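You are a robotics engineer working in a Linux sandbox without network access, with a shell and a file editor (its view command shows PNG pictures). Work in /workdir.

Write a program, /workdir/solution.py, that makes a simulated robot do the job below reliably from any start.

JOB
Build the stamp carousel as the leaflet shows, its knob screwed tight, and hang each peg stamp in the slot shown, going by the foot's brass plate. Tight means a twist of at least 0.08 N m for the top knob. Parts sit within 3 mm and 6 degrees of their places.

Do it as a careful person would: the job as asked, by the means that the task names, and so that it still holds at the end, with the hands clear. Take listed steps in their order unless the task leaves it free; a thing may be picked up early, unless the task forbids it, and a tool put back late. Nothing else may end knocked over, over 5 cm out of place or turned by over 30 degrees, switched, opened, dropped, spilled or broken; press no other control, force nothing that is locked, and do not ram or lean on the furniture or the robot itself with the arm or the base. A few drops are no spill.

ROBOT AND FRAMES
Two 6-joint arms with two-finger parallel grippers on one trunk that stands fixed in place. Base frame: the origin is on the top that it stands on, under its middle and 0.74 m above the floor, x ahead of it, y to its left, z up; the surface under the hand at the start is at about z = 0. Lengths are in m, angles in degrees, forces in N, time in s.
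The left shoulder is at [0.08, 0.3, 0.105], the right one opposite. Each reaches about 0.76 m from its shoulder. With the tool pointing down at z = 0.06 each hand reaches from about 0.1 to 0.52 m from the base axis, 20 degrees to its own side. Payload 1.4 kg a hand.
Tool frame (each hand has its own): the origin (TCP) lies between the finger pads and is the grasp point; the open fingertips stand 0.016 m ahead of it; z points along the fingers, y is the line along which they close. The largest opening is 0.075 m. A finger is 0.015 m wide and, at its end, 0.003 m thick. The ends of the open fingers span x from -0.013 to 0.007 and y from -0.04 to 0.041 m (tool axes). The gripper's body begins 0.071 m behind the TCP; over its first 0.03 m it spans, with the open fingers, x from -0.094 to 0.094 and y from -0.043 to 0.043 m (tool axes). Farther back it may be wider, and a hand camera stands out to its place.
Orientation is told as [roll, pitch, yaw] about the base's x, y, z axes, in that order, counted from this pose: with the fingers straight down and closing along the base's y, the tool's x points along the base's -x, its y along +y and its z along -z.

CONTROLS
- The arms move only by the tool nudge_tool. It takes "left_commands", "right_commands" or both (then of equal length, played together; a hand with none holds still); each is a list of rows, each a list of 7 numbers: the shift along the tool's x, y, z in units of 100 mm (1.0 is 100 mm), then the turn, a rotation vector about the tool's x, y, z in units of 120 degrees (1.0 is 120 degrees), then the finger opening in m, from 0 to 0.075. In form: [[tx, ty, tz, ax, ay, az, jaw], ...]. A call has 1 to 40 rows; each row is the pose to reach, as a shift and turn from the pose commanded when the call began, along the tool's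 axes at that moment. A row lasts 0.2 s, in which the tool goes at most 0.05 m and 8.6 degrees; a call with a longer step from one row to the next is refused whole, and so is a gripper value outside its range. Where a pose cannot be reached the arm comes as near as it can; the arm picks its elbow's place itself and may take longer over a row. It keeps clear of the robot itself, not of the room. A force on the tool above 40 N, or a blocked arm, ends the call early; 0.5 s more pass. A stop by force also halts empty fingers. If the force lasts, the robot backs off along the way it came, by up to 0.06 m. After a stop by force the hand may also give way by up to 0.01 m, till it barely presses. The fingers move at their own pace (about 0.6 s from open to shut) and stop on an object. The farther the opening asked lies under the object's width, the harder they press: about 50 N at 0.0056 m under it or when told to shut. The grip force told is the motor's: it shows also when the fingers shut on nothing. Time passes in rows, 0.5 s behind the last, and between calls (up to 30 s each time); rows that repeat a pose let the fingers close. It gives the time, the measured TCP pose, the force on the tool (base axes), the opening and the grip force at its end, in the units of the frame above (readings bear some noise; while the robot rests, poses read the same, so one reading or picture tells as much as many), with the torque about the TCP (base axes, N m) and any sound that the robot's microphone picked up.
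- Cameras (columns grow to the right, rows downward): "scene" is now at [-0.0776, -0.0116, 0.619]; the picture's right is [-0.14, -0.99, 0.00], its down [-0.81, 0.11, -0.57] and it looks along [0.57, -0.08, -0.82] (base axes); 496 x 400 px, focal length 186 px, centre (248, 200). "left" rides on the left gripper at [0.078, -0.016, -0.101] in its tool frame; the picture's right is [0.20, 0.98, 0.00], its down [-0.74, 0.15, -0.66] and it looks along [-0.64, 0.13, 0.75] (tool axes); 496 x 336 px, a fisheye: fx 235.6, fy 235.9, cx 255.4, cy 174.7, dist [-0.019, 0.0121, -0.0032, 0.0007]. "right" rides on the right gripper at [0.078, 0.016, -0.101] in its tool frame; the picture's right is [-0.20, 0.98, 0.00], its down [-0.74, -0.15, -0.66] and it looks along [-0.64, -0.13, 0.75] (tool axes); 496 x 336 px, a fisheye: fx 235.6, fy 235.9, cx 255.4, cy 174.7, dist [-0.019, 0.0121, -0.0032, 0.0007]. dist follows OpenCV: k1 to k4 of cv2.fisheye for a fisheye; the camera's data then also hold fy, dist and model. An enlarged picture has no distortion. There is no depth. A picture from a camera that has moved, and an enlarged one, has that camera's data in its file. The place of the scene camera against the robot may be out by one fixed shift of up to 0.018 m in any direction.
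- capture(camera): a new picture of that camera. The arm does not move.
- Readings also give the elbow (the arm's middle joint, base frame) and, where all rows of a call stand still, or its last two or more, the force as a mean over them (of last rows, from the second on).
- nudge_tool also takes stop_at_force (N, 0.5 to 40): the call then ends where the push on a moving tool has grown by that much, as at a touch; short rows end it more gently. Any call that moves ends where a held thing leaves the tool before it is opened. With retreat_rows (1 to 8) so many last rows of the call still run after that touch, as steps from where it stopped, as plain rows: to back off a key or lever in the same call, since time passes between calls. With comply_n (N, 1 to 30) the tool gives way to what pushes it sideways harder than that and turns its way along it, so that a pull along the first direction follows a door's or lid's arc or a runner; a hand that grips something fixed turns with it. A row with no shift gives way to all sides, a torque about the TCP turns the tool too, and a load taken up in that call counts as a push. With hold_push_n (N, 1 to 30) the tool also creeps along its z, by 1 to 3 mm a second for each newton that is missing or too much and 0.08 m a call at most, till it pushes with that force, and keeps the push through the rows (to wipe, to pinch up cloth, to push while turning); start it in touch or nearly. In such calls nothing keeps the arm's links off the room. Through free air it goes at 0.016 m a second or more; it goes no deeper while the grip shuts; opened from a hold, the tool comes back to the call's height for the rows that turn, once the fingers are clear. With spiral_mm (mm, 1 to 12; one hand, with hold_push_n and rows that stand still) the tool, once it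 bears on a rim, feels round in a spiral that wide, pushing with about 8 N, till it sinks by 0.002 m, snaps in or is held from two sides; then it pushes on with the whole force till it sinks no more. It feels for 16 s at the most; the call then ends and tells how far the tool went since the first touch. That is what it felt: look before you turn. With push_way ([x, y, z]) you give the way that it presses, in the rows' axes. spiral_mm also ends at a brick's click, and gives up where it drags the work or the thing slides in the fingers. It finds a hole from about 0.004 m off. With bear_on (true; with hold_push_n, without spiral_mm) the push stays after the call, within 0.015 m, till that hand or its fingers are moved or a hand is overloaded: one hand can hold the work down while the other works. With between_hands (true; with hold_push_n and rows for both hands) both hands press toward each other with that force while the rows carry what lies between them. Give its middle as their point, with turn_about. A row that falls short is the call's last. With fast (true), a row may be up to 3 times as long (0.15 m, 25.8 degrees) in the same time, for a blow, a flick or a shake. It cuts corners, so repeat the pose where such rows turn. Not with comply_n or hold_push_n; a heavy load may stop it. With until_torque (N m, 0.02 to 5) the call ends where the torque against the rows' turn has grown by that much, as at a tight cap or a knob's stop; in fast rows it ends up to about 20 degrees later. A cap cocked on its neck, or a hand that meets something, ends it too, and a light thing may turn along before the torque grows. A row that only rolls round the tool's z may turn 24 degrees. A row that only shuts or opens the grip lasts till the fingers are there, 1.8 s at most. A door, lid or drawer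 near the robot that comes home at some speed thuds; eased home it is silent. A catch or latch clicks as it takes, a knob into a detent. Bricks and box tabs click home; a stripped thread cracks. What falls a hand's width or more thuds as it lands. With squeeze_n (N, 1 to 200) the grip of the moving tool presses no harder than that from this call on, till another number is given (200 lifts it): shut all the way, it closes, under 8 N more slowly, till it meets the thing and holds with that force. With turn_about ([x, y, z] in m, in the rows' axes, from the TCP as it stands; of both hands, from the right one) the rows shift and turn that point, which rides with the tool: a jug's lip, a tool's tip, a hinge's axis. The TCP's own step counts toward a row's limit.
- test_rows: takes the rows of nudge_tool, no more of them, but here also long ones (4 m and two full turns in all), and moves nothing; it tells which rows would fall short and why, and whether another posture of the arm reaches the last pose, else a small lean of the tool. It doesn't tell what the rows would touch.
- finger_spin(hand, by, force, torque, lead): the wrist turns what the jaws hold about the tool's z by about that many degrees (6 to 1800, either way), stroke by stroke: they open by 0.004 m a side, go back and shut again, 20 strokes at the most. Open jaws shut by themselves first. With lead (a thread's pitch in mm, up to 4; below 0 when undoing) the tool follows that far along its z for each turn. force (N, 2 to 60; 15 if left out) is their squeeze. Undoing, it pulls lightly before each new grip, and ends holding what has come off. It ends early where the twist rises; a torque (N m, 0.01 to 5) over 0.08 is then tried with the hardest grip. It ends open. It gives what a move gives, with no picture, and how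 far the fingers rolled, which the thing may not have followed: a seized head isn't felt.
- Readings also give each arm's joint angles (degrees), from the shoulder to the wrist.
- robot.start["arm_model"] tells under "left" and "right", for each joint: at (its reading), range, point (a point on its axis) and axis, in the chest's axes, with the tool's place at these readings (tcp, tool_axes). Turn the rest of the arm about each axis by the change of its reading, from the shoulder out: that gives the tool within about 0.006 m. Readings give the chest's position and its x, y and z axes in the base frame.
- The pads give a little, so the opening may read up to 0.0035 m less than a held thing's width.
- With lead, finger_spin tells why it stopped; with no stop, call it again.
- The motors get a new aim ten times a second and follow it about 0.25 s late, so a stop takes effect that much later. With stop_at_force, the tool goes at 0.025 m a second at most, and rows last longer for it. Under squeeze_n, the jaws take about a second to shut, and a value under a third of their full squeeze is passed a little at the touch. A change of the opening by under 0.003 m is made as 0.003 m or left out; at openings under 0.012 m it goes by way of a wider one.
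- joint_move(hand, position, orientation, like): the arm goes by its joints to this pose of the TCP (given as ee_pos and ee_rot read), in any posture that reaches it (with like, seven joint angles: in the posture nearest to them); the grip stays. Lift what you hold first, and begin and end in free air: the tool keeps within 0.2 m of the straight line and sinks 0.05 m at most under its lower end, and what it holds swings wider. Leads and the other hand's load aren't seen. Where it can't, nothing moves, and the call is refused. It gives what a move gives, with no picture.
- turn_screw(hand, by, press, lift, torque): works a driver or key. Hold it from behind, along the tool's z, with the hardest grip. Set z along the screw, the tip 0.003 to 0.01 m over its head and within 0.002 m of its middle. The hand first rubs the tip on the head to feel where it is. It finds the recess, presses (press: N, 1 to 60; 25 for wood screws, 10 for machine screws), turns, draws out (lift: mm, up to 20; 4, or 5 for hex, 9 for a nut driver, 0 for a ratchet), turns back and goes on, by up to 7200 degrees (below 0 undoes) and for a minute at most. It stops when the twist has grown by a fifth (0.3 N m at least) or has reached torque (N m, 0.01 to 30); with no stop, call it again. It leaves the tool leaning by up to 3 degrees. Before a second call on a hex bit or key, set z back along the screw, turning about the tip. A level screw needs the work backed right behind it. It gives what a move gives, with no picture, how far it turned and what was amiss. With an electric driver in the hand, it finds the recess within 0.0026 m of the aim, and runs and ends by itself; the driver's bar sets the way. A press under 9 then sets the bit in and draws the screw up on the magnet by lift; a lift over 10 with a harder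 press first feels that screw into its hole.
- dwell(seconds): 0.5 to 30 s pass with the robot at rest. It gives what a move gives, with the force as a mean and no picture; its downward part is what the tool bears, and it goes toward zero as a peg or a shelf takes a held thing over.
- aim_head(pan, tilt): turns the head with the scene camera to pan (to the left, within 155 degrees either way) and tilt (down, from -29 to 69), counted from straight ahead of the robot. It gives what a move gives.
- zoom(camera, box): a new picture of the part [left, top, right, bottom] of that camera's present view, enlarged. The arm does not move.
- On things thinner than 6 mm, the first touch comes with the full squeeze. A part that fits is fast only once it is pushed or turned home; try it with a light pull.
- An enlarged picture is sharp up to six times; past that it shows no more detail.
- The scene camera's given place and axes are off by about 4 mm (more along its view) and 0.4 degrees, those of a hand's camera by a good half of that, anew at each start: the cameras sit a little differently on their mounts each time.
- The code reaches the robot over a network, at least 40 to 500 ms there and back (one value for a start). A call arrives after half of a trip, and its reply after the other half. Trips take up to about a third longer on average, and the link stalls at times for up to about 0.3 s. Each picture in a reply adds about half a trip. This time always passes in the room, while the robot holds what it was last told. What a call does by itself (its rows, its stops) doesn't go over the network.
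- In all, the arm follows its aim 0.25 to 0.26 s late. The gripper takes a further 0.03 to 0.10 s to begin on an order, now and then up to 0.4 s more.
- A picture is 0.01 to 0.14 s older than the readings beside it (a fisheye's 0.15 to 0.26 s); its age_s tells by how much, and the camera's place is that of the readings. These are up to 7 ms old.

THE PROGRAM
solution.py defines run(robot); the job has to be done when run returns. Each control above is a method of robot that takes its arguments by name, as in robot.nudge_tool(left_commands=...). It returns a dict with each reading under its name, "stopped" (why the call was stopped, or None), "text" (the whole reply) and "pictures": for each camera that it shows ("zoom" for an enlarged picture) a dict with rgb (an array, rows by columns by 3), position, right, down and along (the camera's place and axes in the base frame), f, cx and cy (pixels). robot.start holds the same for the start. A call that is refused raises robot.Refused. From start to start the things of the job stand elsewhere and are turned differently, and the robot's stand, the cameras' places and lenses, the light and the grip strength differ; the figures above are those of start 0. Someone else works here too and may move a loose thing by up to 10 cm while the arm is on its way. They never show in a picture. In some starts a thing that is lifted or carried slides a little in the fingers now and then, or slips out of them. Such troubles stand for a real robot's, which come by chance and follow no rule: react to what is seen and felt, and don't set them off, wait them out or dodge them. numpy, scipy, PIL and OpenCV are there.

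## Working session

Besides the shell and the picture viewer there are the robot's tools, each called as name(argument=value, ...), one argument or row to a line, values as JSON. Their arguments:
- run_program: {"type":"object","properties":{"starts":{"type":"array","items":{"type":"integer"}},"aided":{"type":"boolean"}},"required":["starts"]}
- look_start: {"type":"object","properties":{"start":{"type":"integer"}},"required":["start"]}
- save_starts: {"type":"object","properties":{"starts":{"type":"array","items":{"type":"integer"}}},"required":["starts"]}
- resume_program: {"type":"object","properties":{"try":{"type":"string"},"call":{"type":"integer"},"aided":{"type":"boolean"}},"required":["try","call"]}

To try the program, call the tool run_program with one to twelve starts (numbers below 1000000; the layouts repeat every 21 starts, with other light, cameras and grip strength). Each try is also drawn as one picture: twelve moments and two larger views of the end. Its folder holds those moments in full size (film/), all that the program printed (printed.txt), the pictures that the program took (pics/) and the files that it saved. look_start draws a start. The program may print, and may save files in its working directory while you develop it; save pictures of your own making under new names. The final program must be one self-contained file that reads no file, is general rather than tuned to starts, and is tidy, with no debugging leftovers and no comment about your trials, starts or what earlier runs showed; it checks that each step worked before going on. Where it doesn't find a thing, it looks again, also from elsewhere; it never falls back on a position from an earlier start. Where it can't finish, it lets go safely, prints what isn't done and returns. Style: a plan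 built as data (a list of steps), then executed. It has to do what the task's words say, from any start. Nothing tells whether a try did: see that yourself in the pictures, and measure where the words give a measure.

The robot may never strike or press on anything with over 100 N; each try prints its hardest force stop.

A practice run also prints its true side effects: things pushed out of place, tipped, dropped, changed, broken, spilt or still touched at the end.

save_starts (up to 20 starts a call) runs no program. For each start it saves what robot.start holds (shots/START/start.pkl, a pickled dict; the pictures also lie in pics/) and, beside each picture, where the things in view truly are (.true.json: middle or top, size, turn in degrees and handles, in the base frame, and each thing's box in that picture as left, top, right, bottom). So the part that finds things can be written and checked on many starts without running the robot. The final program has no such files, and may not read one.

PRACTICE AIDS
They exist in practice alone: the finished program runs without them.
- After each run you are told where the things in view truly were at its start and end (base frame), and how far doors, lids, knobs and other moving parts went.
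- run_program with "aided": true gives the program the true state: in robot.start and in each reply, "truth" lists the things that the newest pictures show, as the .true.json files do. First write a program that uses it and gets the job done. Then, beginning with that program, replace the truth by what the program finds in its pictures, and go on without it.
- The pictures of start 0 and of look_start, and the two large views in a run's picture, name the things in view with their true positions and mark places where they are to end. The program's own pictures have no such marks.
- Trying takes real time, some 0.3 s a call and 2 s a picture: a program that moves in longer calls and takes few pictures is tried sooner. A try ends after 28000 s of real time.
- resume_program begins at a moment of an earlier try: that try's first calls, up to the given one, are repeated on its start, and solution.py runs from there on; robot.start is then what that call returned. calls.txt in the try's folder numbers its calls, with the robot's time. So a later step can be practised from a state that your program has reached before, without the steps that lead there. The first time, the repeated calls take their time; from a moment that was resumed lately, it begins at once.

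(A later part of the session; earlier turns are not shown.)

run_program(
  starts=[151,152,153,154,155,156,157,158,159,160,161,162],
)

```text
start 151: the program ran to its end; ended at 927 s after 543 calls; force stops 0; side effects: none; picture: runs/052_start151/film.png
truly, at the start (base frame, m): carousel foot middle [0.325, 0.025, 0.073], turned -86.0 degrees; brass collar middle [0.478, 0.172, 0.004], turned 171.0 degrees; spindle sleeve middle [0.371, 0.136, 0.018], turned -178.0 degrees; large slotted wheel middle [0.42, -0.197, 0.009], turned -90.0 degrees; spindle sleeve middle [0.499, -0.027, 0.018], turned -145.0 degrees; small slotted wheel middle [0.162, -0.057, 0.009], turned -119.0 degrees; brass collar middle [0.444, 0.233, 0.004], turned 150.0 degrees; large red peg stamp middle [0.212, 0.076, 0.027], turned 154.0 degrees; large orange peg stamp middle [0.208, 0.14, 0.027], turned 165.0 degrees; large yellow peg stamp middle [0.207, 0.255, 0.027], turned -155.0 degrees; large green peg stamp middle [0.462, 0.049, 0.027], turned 146.0 degrees; large teal peg stamp middle [0.264, 0.149, 0.027], turned -176.0 degrees; large blue peg stamp middle [0.356, 0.192, 0.027], turned 179.0 degrees; large purple peg stamp middle [0.284, 0.214, 0.027], turned 147.0 degrees; large pink peg stamp middle [0.335, 0.29, 0.027], turned 161.0 degrees; small white peg stamp middle [0.249, -0.161, 0.024], turned -156.0 degrees
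truly, at the end (base frame, m): carousel foot middle [0.325, 0.025, 0.073], turned -86.0 degrees; large slotted wheel middle [0.325, 0.025, 0.065], turned -85.0 degrees; small slotted wheel middle [0.324, 0.025, 0.119], turned -86.0 degrees; brass collar middle [0.325, 0.025, 0.132], turned 116.0 degrees; large red peg stamp middle [0.267, -0.006, 0.053], turned 109.0 degrees; large orange peg stamp middle [0.305, -0.037, 0.053], turned 167.0 degrees; large yellow peg stamp middle [0.355, -0.033, 0.053], turned 131.0 degrees; large green peg stamp middle [0.387, 0.005, 0.053], turned 169.0 degrees; large teal peg stamp middle [0.383, 0.054, 0.053], turned -139.0 degrees; large blue peg stamp middle [0.344, 0.087, 0.053], turned 101.0 degrees; large purple peg stamp middle [0.295, 0.083, 0.053], turned 104.0 degrees; large pink peg stamp middle [0.263, 0.045, 0.053], turned 72.0 degrees; small white peg stamp middle [0.287, 0.022, 0.109], turned 177.0 degrees; small black peg stamp middle [0.326, -0.013, 0.109], turned -108.0 degrees; small grey peg stamp middle [0.362, 0.027, 0.109], turned -166.0 degrees; small brown peg stamp middle [0.322, 0.062, 0.109], turned -61.0 degrees
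The carousel is built.

start 152: the program ran to its end; ended at 928 s after 550 calls; force stops 0; side effects: none; picture: runs/052_start152/film.png
truly, at the start (base frame, m): carousel foot middle [0.326, 0.022, 0.073], turned -84.0 degrees; brass collar middle [0.461, 0.22, 0.004], turned -179.0 degrees; spindle sleeve middle [0.427, 0.17, 0.018], turned 175.0 degrees; large slotted wheel middle [0.425, -0.188, 0.009], turned -95.0 degrees; spindle sleeve middle [0.492, 0.007, 0.018], turned 157.0 degrees; small slotted wheel middle [0.167, -0.051, 0.009], turned -99.0 degrees; brass collar middle [0.391, 0.243, 0.004], turned -146.0 degrees; large red peg stamp middle [0.204, 0.071, 0.027], turned 145.0 degrees; large orange peg stamp middle [0.259, 0.191, 0.027], turned -153.0 degrees; large yellow peg stamp middle [0.171, 0.176, 0.027], turned -177.0 degrees; large green peg stamp middle [0.344, 0.125, 0.027], turned -174.0 degrees; large teal peg stamp middle [0.249, 0.14, 0.027], turned -176.0 degrees; large blue peg stamp middle [0.338, 0.232, 0.027], turned 160.0 degrees; large purple peg stamp middle [0.341, 0.179, 0.027], turned -161.0 degrees; large pink peg stamp middle [0.229, 0.298, 0.027], turned 155.0 degrees; small white peg stamp middle [0.218, -0.151, 0.024], turned -172.0 degrees
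truly, at the end (base frame, m): carousel foot middle [0.326, 0.021, 0.073], turned -84.0 degrees; brass collar middle [0.326, 0.021, 0.132], turned 158.0 degrees; large slotted wheel middle [0.326, 0.021, 0.065], turned -84.0 degrees; small slotted wheel middle [0.326, 0.021, 0.119], turned -84.0 degrees; large red peg stamp middle [0.269, -0.01, 0.053], turned 104.0 degrees; large orange peg stamp middle [0.309, -0.042, 0.053], turned 150.0 degrees; large yellow peg stamp middle [0.358, -0.036, 0.053], turned 141.0 degrees; large green peg stamp middle [0.389, 0.003, 0.053], turned -80.0 degrees; large teal peg stamp middle [0.384, 0.052, 0.053], turned -137.0 degrees; large blue peg stamp middle [0.344, 0.084, 0.053], turned 64.0 degrees; large purple peg stamp middle [0.295, 0.079, 0.053], turned 158.0 degrees; large pink peg stamp middle [0.264, 0.04, 0.053], turned 69.0 degrees; small white peg stamp middle [0.289, 0.017, 0.109], turned -177.0 degrees; small black peg stamp middle [0.33, -0.016, 0.109], turned -119.0 degrees; small grey peg stamp middle [0.363, 0.025, 0.109], turned -127.0 degrees; small brown peg stamp middle [0.322, 0.058, 0.109], turned 160.0 degrees
The carousel is built.

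start 153: the program ran to its end; ended at 426 s after 262 calls; force stops 0; side effects: none; picture: runs/052_start153/film.png
truly, at the start (base frame, m): carousel foot middle [0.32, 0.022, 0.073], turned -101.0 degrees; brass collar middle [0.462, 0.242, 0.004], turned -169.0 degrees; spindle sleeve middle [0.436, 0.138, 0.018], turned 166.0 degrees; large slotted wheel middle [0.414, -0.198, 0.009], turned -87.0 degrees; spindle sleeve middle [0.497, 0.005, 0.018], turned 162.0 degrees; small slotted wheel middle [0.156, 0.004, 0.009], turned -77.0 degrees; brass collar middle [0.397, 0.262, 0.004], turned 173.0 degrees; large red peg stamp middle [0.253, 0.18, 0.027], turned -150.0 degrees; large orange peg stamp middle [0.389, 0.215, 0.027], turned -175.0 degrees; large yellow peg stamp middle [0.199, 0.257, 0.027], turned -151.0 degrees; large green peg stamp middle [0.346, 0.122, 0.027], turned 167.0 degrees; large teal peg stamp middle [0.196, 0.11, 0.027], turned -171.0 degrees; large blue peg stamp middle [0.332, 0.189, 0.027], turned -143.0 degrees; large purple peg stamp middle [0.145, 0.135, 0.027], turned 164.0 degrees; large pink peg stamp middle [0.286, 0.28, 0.027], turned -163.0 degrees; small white peg stamp middle [0.168, -0.197, 0.024], turned 163.0 degrees
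truly, at the end (base frame, m): carousel foot middle [0.32, 0.022, 0.073], turned -101.0 degrees; brass collar middle [0.462, 0.242, 0.004], turned -169.0 degrees; spindle sleeve middle [0.32, 0.022, 0.038], turned 135.0 degrees; large slotted wheel middle [0.32, 0.021, 0.065], turned -101.0 degrees; spindle sleeve middle [0.497, 0.005, 0.018], turned 162.0 degrees; small slotted wheel middle [0.156, 0.004, 0.009], turned -77.0 degrees; brass collar middle [0.32, 0.022, 0.016], turned 41.0 degrees; large red peg stamp middle [0.256, 0.009, 0.053], turned -109.0 degrees; large orange peg stamp middle [0.284, -0.033, 0.053], turned 90.0 degrees; large yellow peg stamp middle [0.135, 0.293, 0.027], turned -153.0 degrees; large green peg stamp middle [0.375, -0.015, 0.053], turned -117.0 degrees; large teal peg stamp middle [0.384, 0.034, 0.053], turned -140.0 degrees; large blue peg stamp middle [0.357, 0.076, 0.052], turned -97.0 degrees; large purple peg stamp middle [0.307, 0.085, 0.052], turned 127.0 degrees; large pink peg stamp middle [0.265, 0.057, 0.052], turned 152.0 degrees; small white peg stamp middle [0.168, -0.197, 0.024], turned 163.0 degrees
the large yellow stamp: yellow not found in its place
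the large yellow stamp: yellow was hard to set aside
the large yellow stamp: yellow was hard to set aside
the large yellow stamp: yellow was hard to set aside
the large yellow stamp: yellow was hard to set aside
the large yellow stamp: yellow was hard to set aside
the large yellow stamp: yellow was hard to set aside
the large yellow stamp: yellow was hard to set aside
the large yellow stamp: yellow was hard to set aside
the large yellow stamp: yellow was hard to set aside
the large yellow stamp: yellow was hard to set aside
the large yellow stamp: yellow was hard to set aside
the large yellow stamp: yellow was hard to set aside
the large yellow stamp: yellow was hard to set aside
the large yellow stamp: yellow was hard to set aside
the large yellow stamp: yellow was hard to set aside
the large yellow stamp: yellow was hard to set aside
the large yellow stamp: yellow was hard to set aside
the large yellow stamp: yellow was hard to set aside
the large yellow stamp: yellow was hard to set aside
the large yellow stamp: yellow was hard to set aside
the large yellow stamp: yellow was hard to set aside
the large yellow stamp: yellow was hard to set aside
the large yellow stamp: yellow was hard to set aside
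Not done: the large yellow stamp, the upper sleeve, the small wheel, the small white stamp, the small black stamp, the small grey stamp, the small brown stamp, the upper collar, the knob

start 154: the program ran to its end; ended at 1202 s after 654 calls; force stops 0; side effects: none; picture: runs/052_start154/film.png
truly, at the start (base frame, m): carousel foot middle [0.297, 0.026, 0.073], turned -76.0 degrees; brass collar middle [0.486, 0.19, 0.004], turned 165.0 degrees; spindle sleeve middle [0.416, 0.141, 0.018], turned 174.0 degrees; large slotted wheel middle [0.417, -0.175, 0.009], turned -96.0 degrees; spindle sleeve middle [0.506, 0.049, 0.018], turned -159.0 degrees; small slotted wheel middle [0.231, -0.129, 0.009], turned -83.0 degrees; brass collar middle [0.435, 0.227, 0.004], turned -150.0 degrees; large red peg stamp middle [0.176, 0.141, 0.027], turned 146.0 degrees; large orange peg stamp middle [0.25, 0.179, 0.027], turned 156.0 degrees; large yellow peg stamp middle [0.156, 0.199, 0.027], turned 175.0 degrees; large green peg stamp middle [0.339, 0.132, 0.027], turned -177.0 degrees; large teal peg stamp middle [0.403, 0.048, 0.027], turned 177.0 degrees; large blue peg stamp middle [0.317, 0.224, 0.027], turned -163.0 degrees; large purple peg stamp middle [0.23, 0.259, 0.027], turned 164.0 degrees; large pink peg stamp middle [0.317, 0.28, 0.027], turned -176.0 degrees; small white peg stamp middle [0.171, -0.22, 0.024], turned 154.0 degrees
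truly, at the end (base frame, m): carousel foot middle [0.269, 0.019, 0.073], turned -80.0 degrees; brass collar middle [0.27, 0.019, 0.132], turned 138.0 degrees; large slotted wheel middle [0.269, 0.019, 0.065], turned -78.0 degrees; small slotted wheel middle [0.269, 0.019, 0.119], turned -78.0 degrees; large red peg stamp middle [0.215, -0.018, 0.053], turned 38.0 degrees; large orange peg stamp middle [0.257, -0.045, 0.053], turned 104.0 degrees; large yellow peg stamp middle [0.307, -0.035, 0.053], turned 148.0 degrees; large green peg stamp middle [0.334, 0.006, 0.053], turned -117.0 degrees; large teal peg stamp middle [0.324, 0.056, 0.053], turned 160.0 degrees; large blue peg stamp middle [0.282, 0.083, 0.053], turned 106.0 degrees; large purple peg stamp middle [0.233, 0.074, 0.053], turned 98.0 degrees; large pink peg stamp middle [0.205, 0.032, 0.053], turned 158.0 degrees; small white peg stamp middle [0.233, 0.011, 0.109], turned 177.0 degrees; small black peg stamp middle [0.278, -0.017, 0.109], turned -60.0 degrees; small grey peg stamp middle [0.307, 0.026, 0.109], turned -123.0 degrees; small brown peg stamp middle [0.262, 0.056, 0.109], turned -63.0 degrees
the large red stamp: red not found in its place
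the knob: knob has slipped out of the fingers
the knob: knob was hard to set aside
the knob: knob was hard to reach
The carousel is built.

start 155: the program ran to its end; ended at 1004 s after 597 calls; force stops 0; side effects: none; picture: runs/052_start155/film.png
truly, at the start (base frame, m): carousel foot middle [0.353, 0.012, 0.073], turned -90.0 degrees; brass collar middle [0.496, 0.29, 0.004], turned -152.0 degrees; spindle sleeve middle [0.374, 0.12, 0.018], turned -159.0 degrees; large slotted wheel middle [0.423, -0.201, 0.009], turned -98.0 degrees; spindle sleeve middle [0.371, 0.169, 0.018], turned -178.0 degrees; small slotted wheel middle [0.193, -0.058, 0.009], turned -77.0 degrees; brass collar middle [0.476, 0.181, 0.004], turned 160.0 degrees; large red peg stamp middle [0.211, 0.194, 0.027], turned 176.0 degrees; large orange peg stamp middle [0.356, 0.249, 0.027], turned 169.0 degrees; large yellow peg stamp middle [0.15, 0.164, 0.027], turned 150.0 degrees; large green peg stamp middle [0.22, 0.082, 0.027], turned 143.0 degrees; large teal peg stamp middle [0.274, 0.187, 0.027], turned 155.0 degrees; large blue peg stamp middle [0.208, 0.142, 0.027], turned -179.0 degrees; large purple peg stamp middle [0.253, 0.282, 0.027], turned -142.0 degrees; large pink peg stamp middle [0.409, 0.213, 0.027], turned -161.0 degrees; small white peg stamp middle [0.267, -0.176, 0.024], turned 177.0 degrees
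truly, at the end (base frame, m): carousel foot middle [0.353, 0.012, 0.073], turned -91.0 degrees; brass collar middle [0.353, 0.013, 0.132], turned 78.0 degrees; large slotted wheel middle [0.353, 0.012, 0.065], turned -91.0 degrees; spindle sleeve middle [0.353, 0.011, 0.092], turned 162.0 degrees; small slotted wheel middle [0.353, 0.012, 0.119], turned -91.0 degrees; large red peg stamp middle [0.292, -0.011, 0.053], turned -163.0 degrees; large orange peg stamp middle [0.326, -0.048, 0.053], turned 76.0 degrees; large yellow peg stamp middle [0.376, -0.049, 0.053], turned -175.0 degrees; large green peg stamp middle [0.412, -0.015, 0.053], turned 136.0 degrees; large teal peg stamp middle [0.414, 0.035, 0.053], turned 177.0 degrees; large blue peg stamp middle [0.379, 0.072, 0.053], turned 128.0 degrees; large purple peg stamp middle [0.329, 0.073, 0.053], turned 131.0 degrees; large pink peg stamp middle [0.293, 0.039, 0.053], turned -174.0 degrees; small white peg stamp middle [0.315, 0.013, 0.109], turned 156.0 degrees; small black peg stamp middle [0.351, -0.025, 0.109], turned -144.0 degrees; small grey peg stamp middle [0.39, 0.011, 0.109], turned -174.0 degrees
the large green stamp: green not found in its place
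The carousel is built.

start 156: the program ran to its end; ended at 1154 s after 561 calls; force stops 0; side effects: none; picture: runs/052_start156/film.png
truly, at the start (base frame, m): carousel foot middle [0.356, 0.018, 0.073], turned -83.0 degrees; brass collar middle [0.43, 0.275, 0.004], turned 162.0 degrees; spindle sleeve middle [0.487, 0.062, 0.018], turned -152.0 degrees; large slotted wheel middle [0.41, -0.208, 0.009], turned -87.0 degrees; spindle sleeve middle [0.424, 0.167, 0.018], turned -180.0 degrees; small slotted wheel middle [0.162, -0.046, 0.009], turned -95.0 degrees; brass collar middle [0.48, 0.174, 0.004], turned -178.0 degrees; large red peg stamp middle [0.212, 0.082, 0.027], turned -160.0 degrees; large orange peg stamp middle [0.372, 0.237, 0.027], turned 169.0 degrees; large yellow peg stamp middle [0.183, 0.301, 0.027], turned 166.0 degrees; large green peg stamp middle [0.373, 0.123, 0.027], turned -170.0 degrees; large teal peg stamp middle [0.26, 0.082, 0.027], turned -174.0 degrees; large blue peg stamp middle [0.233, 0.145, 0.027], turned -168.0 degrees; large purple peg stamp middle [0.29, 0.138, 0.027], turned 172.0 degrees; large pink peg stamp middle [0.263, 0.194, 0.027], turned 172.0 degrees; small white peg stamp middle [0.272, -0.158, 0.024], turned -165.0 degrees
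truly, at the end (base frame, m): carousel foot middle [0.356, 0.018, 0.073], turned -83.0 degrees; brass collar middle [0.355, 0.018, 0.132], turned 130.0 degrees; large slotted wheel middle [0.355, 0.018, 0.065], turned -81.0 degrees; spindle sleeve middle [0.356, 0.018, 0.092], turned 157.0 degrees; small slotted wheel middle [0.355, 0.018, 0.119], turned -82.0 degrees; large red peg stamp middle [0.299, -0.016, 0.053], turned 161.0 degrees; large orange peg stamp middle [0.34, -0.045, 0.053], turned 95.0 degrees; large yellow peg stamp middle [0.389, -0.038, 0.053], turned 96.0 degrees; large green peg stamp middle [0.419, 0.003, 0.053], turned -82.0 degrees; large blue peg stamp middle [0.37, 0.082, 0.053], turned 140.0 degrees; large purple peg stamp middle [0.321, 0.074, 0.053], turned 144.0 degrees; large pink peg stamp middle [0.292, 0.034, 0.053], turned -171.0 degrees; small white peg stamp middle [0.318, 0.014, 0.109], turned 174.0 degrees; small black peg stamp middle [0.36, -0.019, 0.109], turned -88.0 degrees; small grey peg stamp middle [0.392, 0.024, 0.109], turned 158.0 degrees; small brown peg stamp middle [0.35, 0.055, 0.109], turned 151.0 degrees
The carousel is built.

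start 157: the program ran to its end; ended at 982 s after 583 calls; force stops 0; side effects: none; picture: runs/052_start157/film.png
truly, at the start (base frame, m): carousel foot middle [0.316, 0.014, 0.073], turned -82.0 degrees; brass collar middle [0.471, 0.193, 0.004], turned -172.0 degrees; spindle sleeve middle [0.394, 0.187, 0.018], turned -172.0 degrees; large slotted wheel middle [0.418, -0.178, 0.009], turned -86.0 degrees; spindle sleeve middle [0.346, 0.189, 0.018], turned -179.0 degrees; small slotted wheel middle [0.169, -0.058, 0.009], turned -108.0 degrees; brass collar middle [0.423, 0.237, 0.004], turned -153.0 degrees; large red peg stamp middle [0.154, 0.118, 0.027], turned 177.0 degrees; large orange peg stamp middle [0.336, 0.234, 0.027], turned -174.0 degrees; large yellow peg stamp middle [0.173, 0.215, 0.027], turned -163.0 degrees; large green peg stamp middle [0.358, 0.13, 0.027], turned 149.0 degrees; large teal peg stamp middle [0.252, 0.115, 0.027], turned -156.0 degrees; large blue peg stamp middle [0.198, 0.057, 0.027], turned -172.0 degrees; large purple peg stamp middle [0.227, 0.251, 0.027], turned 162.0 degrees; large pink peg stamp middle [0.237, 0.171, 0.027], turned -145.0 degrees; small white peg stamp middle [0.266, -0.216, 0.024], turned 168.0 degrees
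truly, at the end (base frame, m): carousel foot middle [0.316, 0.014, 0.073], turned -82.0 degrees; large slotted wheel middle [0.316, 0.014, 0.065], turned -80.0 degrees; small slotted wheel middle [0.316, 0.014, 0.119], turned -82.0 degrees; brass collar middle [0.316, 0.014, 0.132], turned 174.0 degrees; large red peg stamp middle [0.261, -0.022, 0.053], turned 129.0 degrees; large orange peg stamp middle [0.302, -0.05, 0.053], turned 122.0 degrees; large yellow peg stamp middle [0.351, -0.042, 0.053], turned 145.0 degrees; large green peg stamp middle [0.38, 0.0, 0.053], turned 176.0 degrees; large blue peg stamp middle [0.331, 0.077, 0.053], turned 145.0 degrees; large purple peg stamp middle [0.282, 0.069, 0.053], turned 93.0 degrees; large pink peg stamp middle [0.253, 0.028, 0.053], turned -128.0 degrees; small white peg stamp middle [0.279, 0.008, 0.109], turned 165.0 degrees; small black peg stamp middle [0.321, -0.024, 0.109], turned -108.0 degrees; small grey peg stamp middle [0.353, 0.018, 0.109], turned -151.0 degrees; small brown peg stamp middle [0.311, 0.051, 0.109], turned -91.0 degrees; top knob middle [0.316, 0.014, 0.148], turned -140.0 degrees
The carousel is built.

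start 158: the program ran to its end; ended at 988 s after 555 calls; force stops 0; side effects: none; picture: runs/052_start158/film.png
truly, at the start (base frame, m): carousel foot middle [0.324, 0.019, 0.073], turned -85.0 degrees; brass collar middle [0.486, 0.295, 0.004], turned -159.0 degrees; spindle sleeve middle [0.395, 0.214, 0.018], turned 167.0 degrees; large slotted wheel middle [0.415, -0.18, 0.009], turned -91.0 degrees; spindle sleeve middle [0.445, 0.147, 0.018], turned 175.0 degrees; small slotted wheel middle [0.179, -0.018, 0.009], turned -89.0 degrees; brass collar middle [0.468, 0.217, 0.004], turned 171.0 degrees; large red peg stamp middle [0.185, 0.128, 0.027], turned 177.0 degrees; large orange peg stamp middle [0.264, 0.179, 0.027], turned -173.0 degrees; large yellow peg stamp middle [0.198, 0.245, 0.027], turned -154.0 degrees; large green peg stamp middle [0.343, 0.138, 0.027], turned -176.0 degrees; large teal peg stamp middle [0.268, 0.133, 0.027], turned -170.0 degrees; large blue peg stamp middle [0.317, 0.206, 0.027], turned -171.0 degrees; large purple peg stamp middle [0.135, 0.199, 0.027], turned 163.0 degrees; large pink peg stamp middle [0.39, 0.282, 0.027], turned 176.0 degrees; small white peg stamp middle [0.296, -0.174, 0.024], turned 149.0 degrees
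truly, at the end (base frame, m): carousel foot middle [0.324, 0.018, 0.073], turned -85.0 degrees; brass collar middle [0.324, 0.019, 0.132], turned 36.0 degrees; large slotted wheel middle [0.324, 0.018, 0.065], turned -84.0 degrees; small slotted wheel middle [0.324, 0.018, 0.119], turned -85.0 degrees; large red peg stamp middle [0.267, -0.013, 0.053], turned 132.0 degrees; large orange peg stamp middle [0.306, -0.045, 0.053], turned 129.0 degrees; large yellow peg stamp middle [0.355, -0.039, 0.053], turned 144.0 degrees; large green peg stamp middle [0.387, 0.0, 0.053], turned -153.0 degrees; large teal peg stamp middle [0.382, 0.049, 0.053], turned -92.0 degrees; large blue peg stamp middle [0.343, 0.081, 0.053], turned 102.0 degrees; large purple peg stamp middle [0.293, 0.076, 0.053], turned 131.0 degrees; large pink peg stamp middle [0.262, 0.038, 0.053], turned 148.0 degrees; small white peg stamp middle [0.286, 0.014, 0.109], turned 124.0 degrees; small black peg stamp middle [0.327, -0.019, 0.109], turned -89.0 degrees; small grey peg stamp middle [0.361, 0.021, 0.109], turned 48.0 degrees; small brown peg stamp middle [0.32, 0.056, 0.109], turned -63.0 degrees
The carousel is built.

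start 159: the program ran to its end; ended at 1066 s after 579 calls; force stops 0; side effects: none; picture: runs/052_start159/film.png
truly, at the start (base frame, m): carousel foot middle [0.31, 0.017, 0.073], turned -104.0 degrees; brass collar middle [0.466, 0.282, 0.004], turned 157.0 degrees; spindle sleeve middle [0.43, 0.189, 0.018], turned 156.0 degrees; large slotted wheel middle [0.424, -0.181, 0.009], turned -87.0 degrees; spindle sleeve middle [0.42, 0.088, 0.018], turned 177.0 degrees; small slotted wheel middle [0.214, -0.132, 0.009], turned -98.0 degrees; brass collar middle [0.383, 0.238, 0.004], turned 177.0 degrees; large red peg stamp middle [0.184, 0.113, 0.027], turned 159.0 degrees; large orange peg stamp middle [0.274, 0.181, 0.027], turned 164.0 degrees; large yellow peg stamp middle [0.158, 0.264, 0.027], turned -145.0 degrees; large green peg stamp middle [0.338, 0.126, 0.027], turned -168.0 degrees; large teal peg stamp middle [0.173, 0.047, 0.027], turned 176.0 degrees; large blue peg stamp middle [0.352, 0.189, 0.027], turned 177.0 degrees; large purple peg stamp middle [0.212, 0.192, 0.027], turned 169.0 degrees; large pink peg stamp middle [0.297, 0.294, 0.027], turned -162.0 degrees; small white peg stamp middle [0.267, -0.233, 0.024], turned -173.0 degrees
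truly, at the end (base frame, m): carousel foot middle [0.31, 0.017, 0.073], turned -104.0 degrees; brass collar middle [0.311, 0.017, 0.132], turned 103.0 degrees; large slotted wheel middle [0.31, 0.017, 0.065], turned -13.0 degrees; small slotted wheel middle [0.31, 0.017, 0.119], turned -104.0 degrees; large red peg stamp middle [0.246, 0.007, 0.053], turned -142.0 degrees; large orange peg stamp middle [0.273, -0.036, 0.053], turned 88.0 degrees; large yellow peg stamp middle [0.321, -0.047, 0.053], turned 125.0 degrees; large green peg stamp middle [0.363, -0.021, 0.053], turned -113.0 degrees; large teal peg stamp middle [0.375, 0.028, 0.053], turned -145.0 degrees; large blue peg stamp middle [0.348, 0.07, 0.053], turned 92.0 degrees; large purple peg stamp middle [0.3, 0.082, 0.053], turned 98.0 degrees; large pink peg stamp middle [0.257, 0.056, 0.053], turned 83.0 degrees; small white peg stamp middle [0.274, 0.025, 0.109], turned -177.0 degrees; small black peg stamp middle [0.301, -0.019, 0.109], turned 168.0 degrees; small grey peg stamp middle [0.346, 0.007, 0.109], turned -169.0 degrees; small brown peg stamp middle [0.319, 0.053, 0.109], turned -129.0 degrees
the small black stamp: black has slipped out of the fingers
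The carousel is built.

start 160: the program ran to its end; ended at 969 s after 541 calls; force stops 0; side effects: none; picture: runs/052_start160/film.png
truly, at the start (base frame, m): carousel foot middle [0.365, 0.01, 0.073], turned -91.0 degrees; brass collar middle [0.408, 0.302, 0.004], turned 145.0 degrees; spindle sleeve middle [0.357, 0.135, 0.018], turned 151.0 degrees; large slotted wheel middle [0.421, -0.191, 0.009], turned -88.0 degrees; spindle sleeve middle [0.477, 0.119, 0.018], turned -168.0 degrees; small slotted wheel middle [0.162, -0.062, 0.009], turned -64.0 degrees; brass collar middle [0.481, 0.2, 0.004], turned 153.0 degrees; large red peg stamp middle [0.151, 0.072, 0.027], turned 149.0 degrees; large orange peg stamp middle [0.41, 0.212, 0.027], turned -157.0 degrees; large yellow peg stamp middle [0.142, 0.234, 0.027], turned 153.0 degrees; large green peg stamp middle [0.267, 0.047, 0.027], turned -177.0 degrees; large teal peg stamp middle [0.271, 0.137, 0.027], turned -145.0 degrees; large blue peg stamp middle [0.207, 0.133, 0.027], turned -167.0 degrees; large purple peg stamp middle [0.273, 0.208, 0.027], turned 151.0 degrees; large pink peg stamp middle [0.317, 0.295, 0.027], turned -167.0 degrees; small white peg stamp middle [0.18, -0.226, 0.024], turned -165.0 degrees
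truly, at the end (base frame, m): carousel foot middle [0.336, -0.068, 0.073], turned -90.0 degrees; brass collar middle [0.336, -0.068, 0.132], turned -35.0 degrees; large slotted wheel middle [0.337, -0.068, 0.065], turned -89.0 degrees; spindle sleeve middle [0.337, -0.068, 0.092], turned 163.0 degrees; small slotted wheel middle [0.336, -0.068, 0.119], turned -90.0 degrees; large red peg stamp middle [0.277, -0.094, 0.053], turned 93.0 degrees; large orange peg stamp middle [0.313, -0.129, 0.053], turned -180.0 degrees; large yellow peg stamp middle [0.362, -0.128, 0.053], turned 128.0 degrees; large green peg stamp middle [0.397, -0.093, 0.053], turned 92.0 degrees; large teal peg stamp middle [0.397, -0.042, 0.053], turned 159.0 degrees; large blue peg stamp middle [0.36, -0.007, 0.053], turned 142.0 degrees; large purple peg stamp middle [0.311, -0.008, 0.053], turned 114.0 degrees; large pink peg stamp middle [0.276, -0.043, 0.053], turned 91.0 degrees; small white peg stamp middle [0.299, -0.068, 0.109], turned -164.0 degrees; small black peg stamp middle [0.336, -0.106, 0.109], turned -117.0 degrees; small grey peg stamp middle [0.373, -0.068, 0.109], turned -99.0 degrees
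The carousel is built.

start 161: the program ran to its end; ended at 997 s after 568 calls; force stops 0; side effects: none; picture: runs/052_start161/film.png
truly, at the start (base frame, m): carousel foot middle [0.335, 0.033, 0.073], turned -99.0 degrees; brass collar middle [0.497, 0.277, 0.004], turned -175.0 degrees; spindle sleeve middle [0.504, 0.073, 0.018], turned -168.0 degrees; large slotted wheel middle [0.424, -0.253, 0.009], turned -89.0 degrees; spindle sleeve middle [0.461, 0.06, 0.018], turned -143.0 degrees; small slotted wheel middle [0.159, 0.002, 0.009], turned -51.0 degrees; brass collar middle [0.49, 0.224, 0.004], turned 176.0 degrees; large red peg stamp middle [0.224, 0.125, 0.027], turned 178.0 degrees; large orange peg stamp middle [0.397, 0.211, 0.027], turned 153.0 degrees; large yellow peg stamp middle [0.173, 0.28, 0.027], turned -170.0 degrees; large green peg stamp middle [0.342, 0.134, 0.027], turned -147.0 degrees; large teal peg stamp middle [0.275, 0.143, 0.027], turned -160.0 degrees; large blue peg stamp middle [0.34, 0.225, 0.027], turned 145.0 degrees; large purple peg stamp middle [0.261, 0.228, 0.027], turned -178.0 degrees; large pink peg stamp middle [0.294, 0.296, 0.027], turned -150.0 degrees; small white peg stamp middle [0.388, -0.139, 0.024], turned -157.0 degrees
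truly, at the end (base frame, m): carousel foot middle [0.335, 0.032, 0.073], turned -99.0 degrees; brass collar middle [0.334, 0.032, 0.132], turned 127.0 degrees; large slotted wheel middle [0.335, 0.032, 0.065], turned -8.0 degrees; small slotted wheel middle [0.334, 0.033, 0.119], turned -10.0 degrees; large red peg stamp middle [0.271, 0.016, 0.053], turned 121.0 degrees; large orange peg stamp middle [0.301, -0.024, 0.053], turned 61.0 degrees; large yellow peg stamp middle [0.351, -0.031, 0.053], turned 113.0 degrees; large green peg stamp middle [0.391, -0.001, 0.053], turned -78.0 degrees; large teal peg stamp middle [0.398, 0.048, 0.053], turned -146.0 degrees; large blue peg stamp middle [0.369, 0.088, 0.053], turned -176.0 degrees; large purple peg stamp middle [0.319, 0.096, 0.053], turned 116.0 degrees; large pink peg stamp middle [0.278, 0.065, 0.053], turned 98.0 degrees; small white peg stamp middle [0.297, 0.039, 0.109], turned 173.0 degrees; small black peg stamp middle [0.327, -0.005, 0.109], turned -94.0 degrees; small grey peg stamp middle [0.371, 0.026, 0.109], turned -174.0 degrees; small brown peg stamp middle [0.341, 0.07, 0.109], turned 167.0 degrees
The carousel is built.

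start 162: the program ran to its end; ended at 915 s after 554 calls; force stops 0; side effects: none; picture: runs/052_start162/film.png
truly, at the start (base frame, m): carousel foot middle [0.337, 0.031, 0.073], turned -75.0 degrees; brass collar middle [0.497, 0.271, 0.004], turned -141.0 degrees; spindle sleeve middle [0.435, 0.173, 0.018], turned 160.0 degrees; large slotted wheel middle [0.423, -0.218, 0.009], turned -86.0 degrees; spindle sleeve middle [0.468, 0.03, 0.018], turned 143.0 degrees; small slotted wheel middle [0.147, -0.015, 0.009], turned -125.0 degrees; brass collar middle [0.402, 0.268, 0.004], turned -161.0 degrees; large red peg stamp middle [0.204, 0.129, 0.027], turned 161.0 degrees; large orange peg stamp middle [0.38, 0.216, 0.027], turned 155.0 degrees; large yellow peg stamp middle [0.188, 0.232, 0.027], turned 164.0 degrees; large green peg stamp middle [0.346, 0.134, 0.027], turned 174.0 degrees; large teal peg stamp middle [0.279, 0.143, 0.027], turned 174.0 degrees; large blue peg stamp middle [0.329, 0.229, 0.027], turned 180.0 degrees; large purple peg stamp middle [0.136, 0.203, 0.027], turned 152.0 degrees; large pink peg stamp middle [0.257, 0.283, 0.027], turned 159.0 degrees; small white peg stamp middle [0.155, -0.166, 0.024], turned 172.0 degrees
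truly, at the end (base frame, m): carousel foot middle [0.337, 0.031, 0.073], turned -75.0 degrees; brass collar middle [0.337, 0.03, 0.132], turned -174.0 degrees; large slotted wheel middle [0.338, 0.03, 0.065], turned -75.0 degrees; small slotted wheel middle [0.337, 0.03, 0.119], turned -75.0 degrees; large red peg stamp middle [0.287, -0.01, 0.053], turned 128.0 degrees; large orange peg stamp middle [0.33, -0.034, 0.053], turned 98.0 degrees; large yellow peg stamp middle [0.379, -0.021, 0.053], turned 112.0 degrees; large green peg stamp middle [0.403, 0.022, 0.053], turned -94.0 degrees; large blue peg stamp middle [0.347, 0.095, 0.053], turned 103.0 degrees; large purple peg stamp middle [0.298, 0.082, 0.053], turned 120.0 degrees; large pink peg stamp middle [0.273, 0.039, 0.053], turned 141.0 degrees; small white peg stamp middle [0.301, 0.021, 0.109], turned 177.0 degrees; small black peg stamp middle [0.347, -0.006, 0.109], turned -117.0 degrees; small grey peg stamp middle [0.373, 0.04, 0.109], turned -90.0 degrees; small brown peg stamp middle [0.328, 0.066, 0.109], turned 147.0 degrees; top knob middle [0.337, 0.031, 0.148], turned -160.0 degrees
the knob: the knob has missed the stud
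The carousel is built.
```

```bash
cd /workdir && cmp solution.py solution_052_clean.py && fs=$(for d in runs/052_start*; do ls $d/pics/*zoom.png | sort -t/ -k4 -n | tail -1; done); echo $fs; python3 mont.py o.png 4 0.8 $fs; ls runs/052_start153 runs/052_start153/film; cat t63.py
```

```text
runs/052_start151/pics/595_zoom.png runs/052_start152/pics/602_zoom.png runs/052_start153/pics/297_zoom.png runs/052_start154/pics/711_zoom.png runs/052_start155/pics/650_zoom.png runs/052_start156/pics/615_zoom.png runs/052_start157/pics/636_zoom.png runs/052_start158/pics/609_zoom.png runs/052_start159/pics/634_zoom.png runs/052_start160/pics/593_zoom.png runs/052_start161/pics/622_zoom.png runs/052_start162/pics/607_zoom.png
runs/052_start153:
calls.txt
film
film.png
pics
printed.txt
solution.py

runs/052_start153/film:
00_0s.png
01_28s.png
02_47s.png
03_79s.png
04_99s.png
05_126s.png
06_153s.png
07_196s.png
08_238s.png
09_301s.png
10_356s.png
11_426s.png
import re,glob,sys,numpy as np
rows=[]
for f in sorted(sum([glob.glob(f'runs/{r}_start*/dev.txt') for r in sys.argv[1:]],[])):
    last=''
    for l in open(f):
        if l.startswith('====='): last=l.split()[1]
        m=re.match(r'(\d+) move (\w+) (\d+) t=\S+ at=\[(.*?)\] miss=\[(.*?)\] w=(\S+) F=\[(.*?)\]',l)
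        if m:
            miss=np.array(m[5].split(),float); F=np.array(m[7].split(','),float)
            rows.append((np.linalg.norm(miss[:3]),np.linalg.norm(F),f.split('/')[1],int(m[1]),int(m[3]),last,m[4],miss,F,l.rstrip().split(']')[-1][:40]))
M=np.array([r[0] for r in rows if r[4]>=9]); print('long moves',len(M),np.percentile(M,[50,90,99,99.9]))
for r in rows:
    if (r[4]>=9 and r[0]>6.5 and r[5]!='knob') or r[1]>9 and r[5]!='knob' or r[0]>9: print(r[2],r[3],r[4],r[5],'miss %.1f F %.1f'%r[:2],r[6],r[7][:3],r[8],r[9])
```

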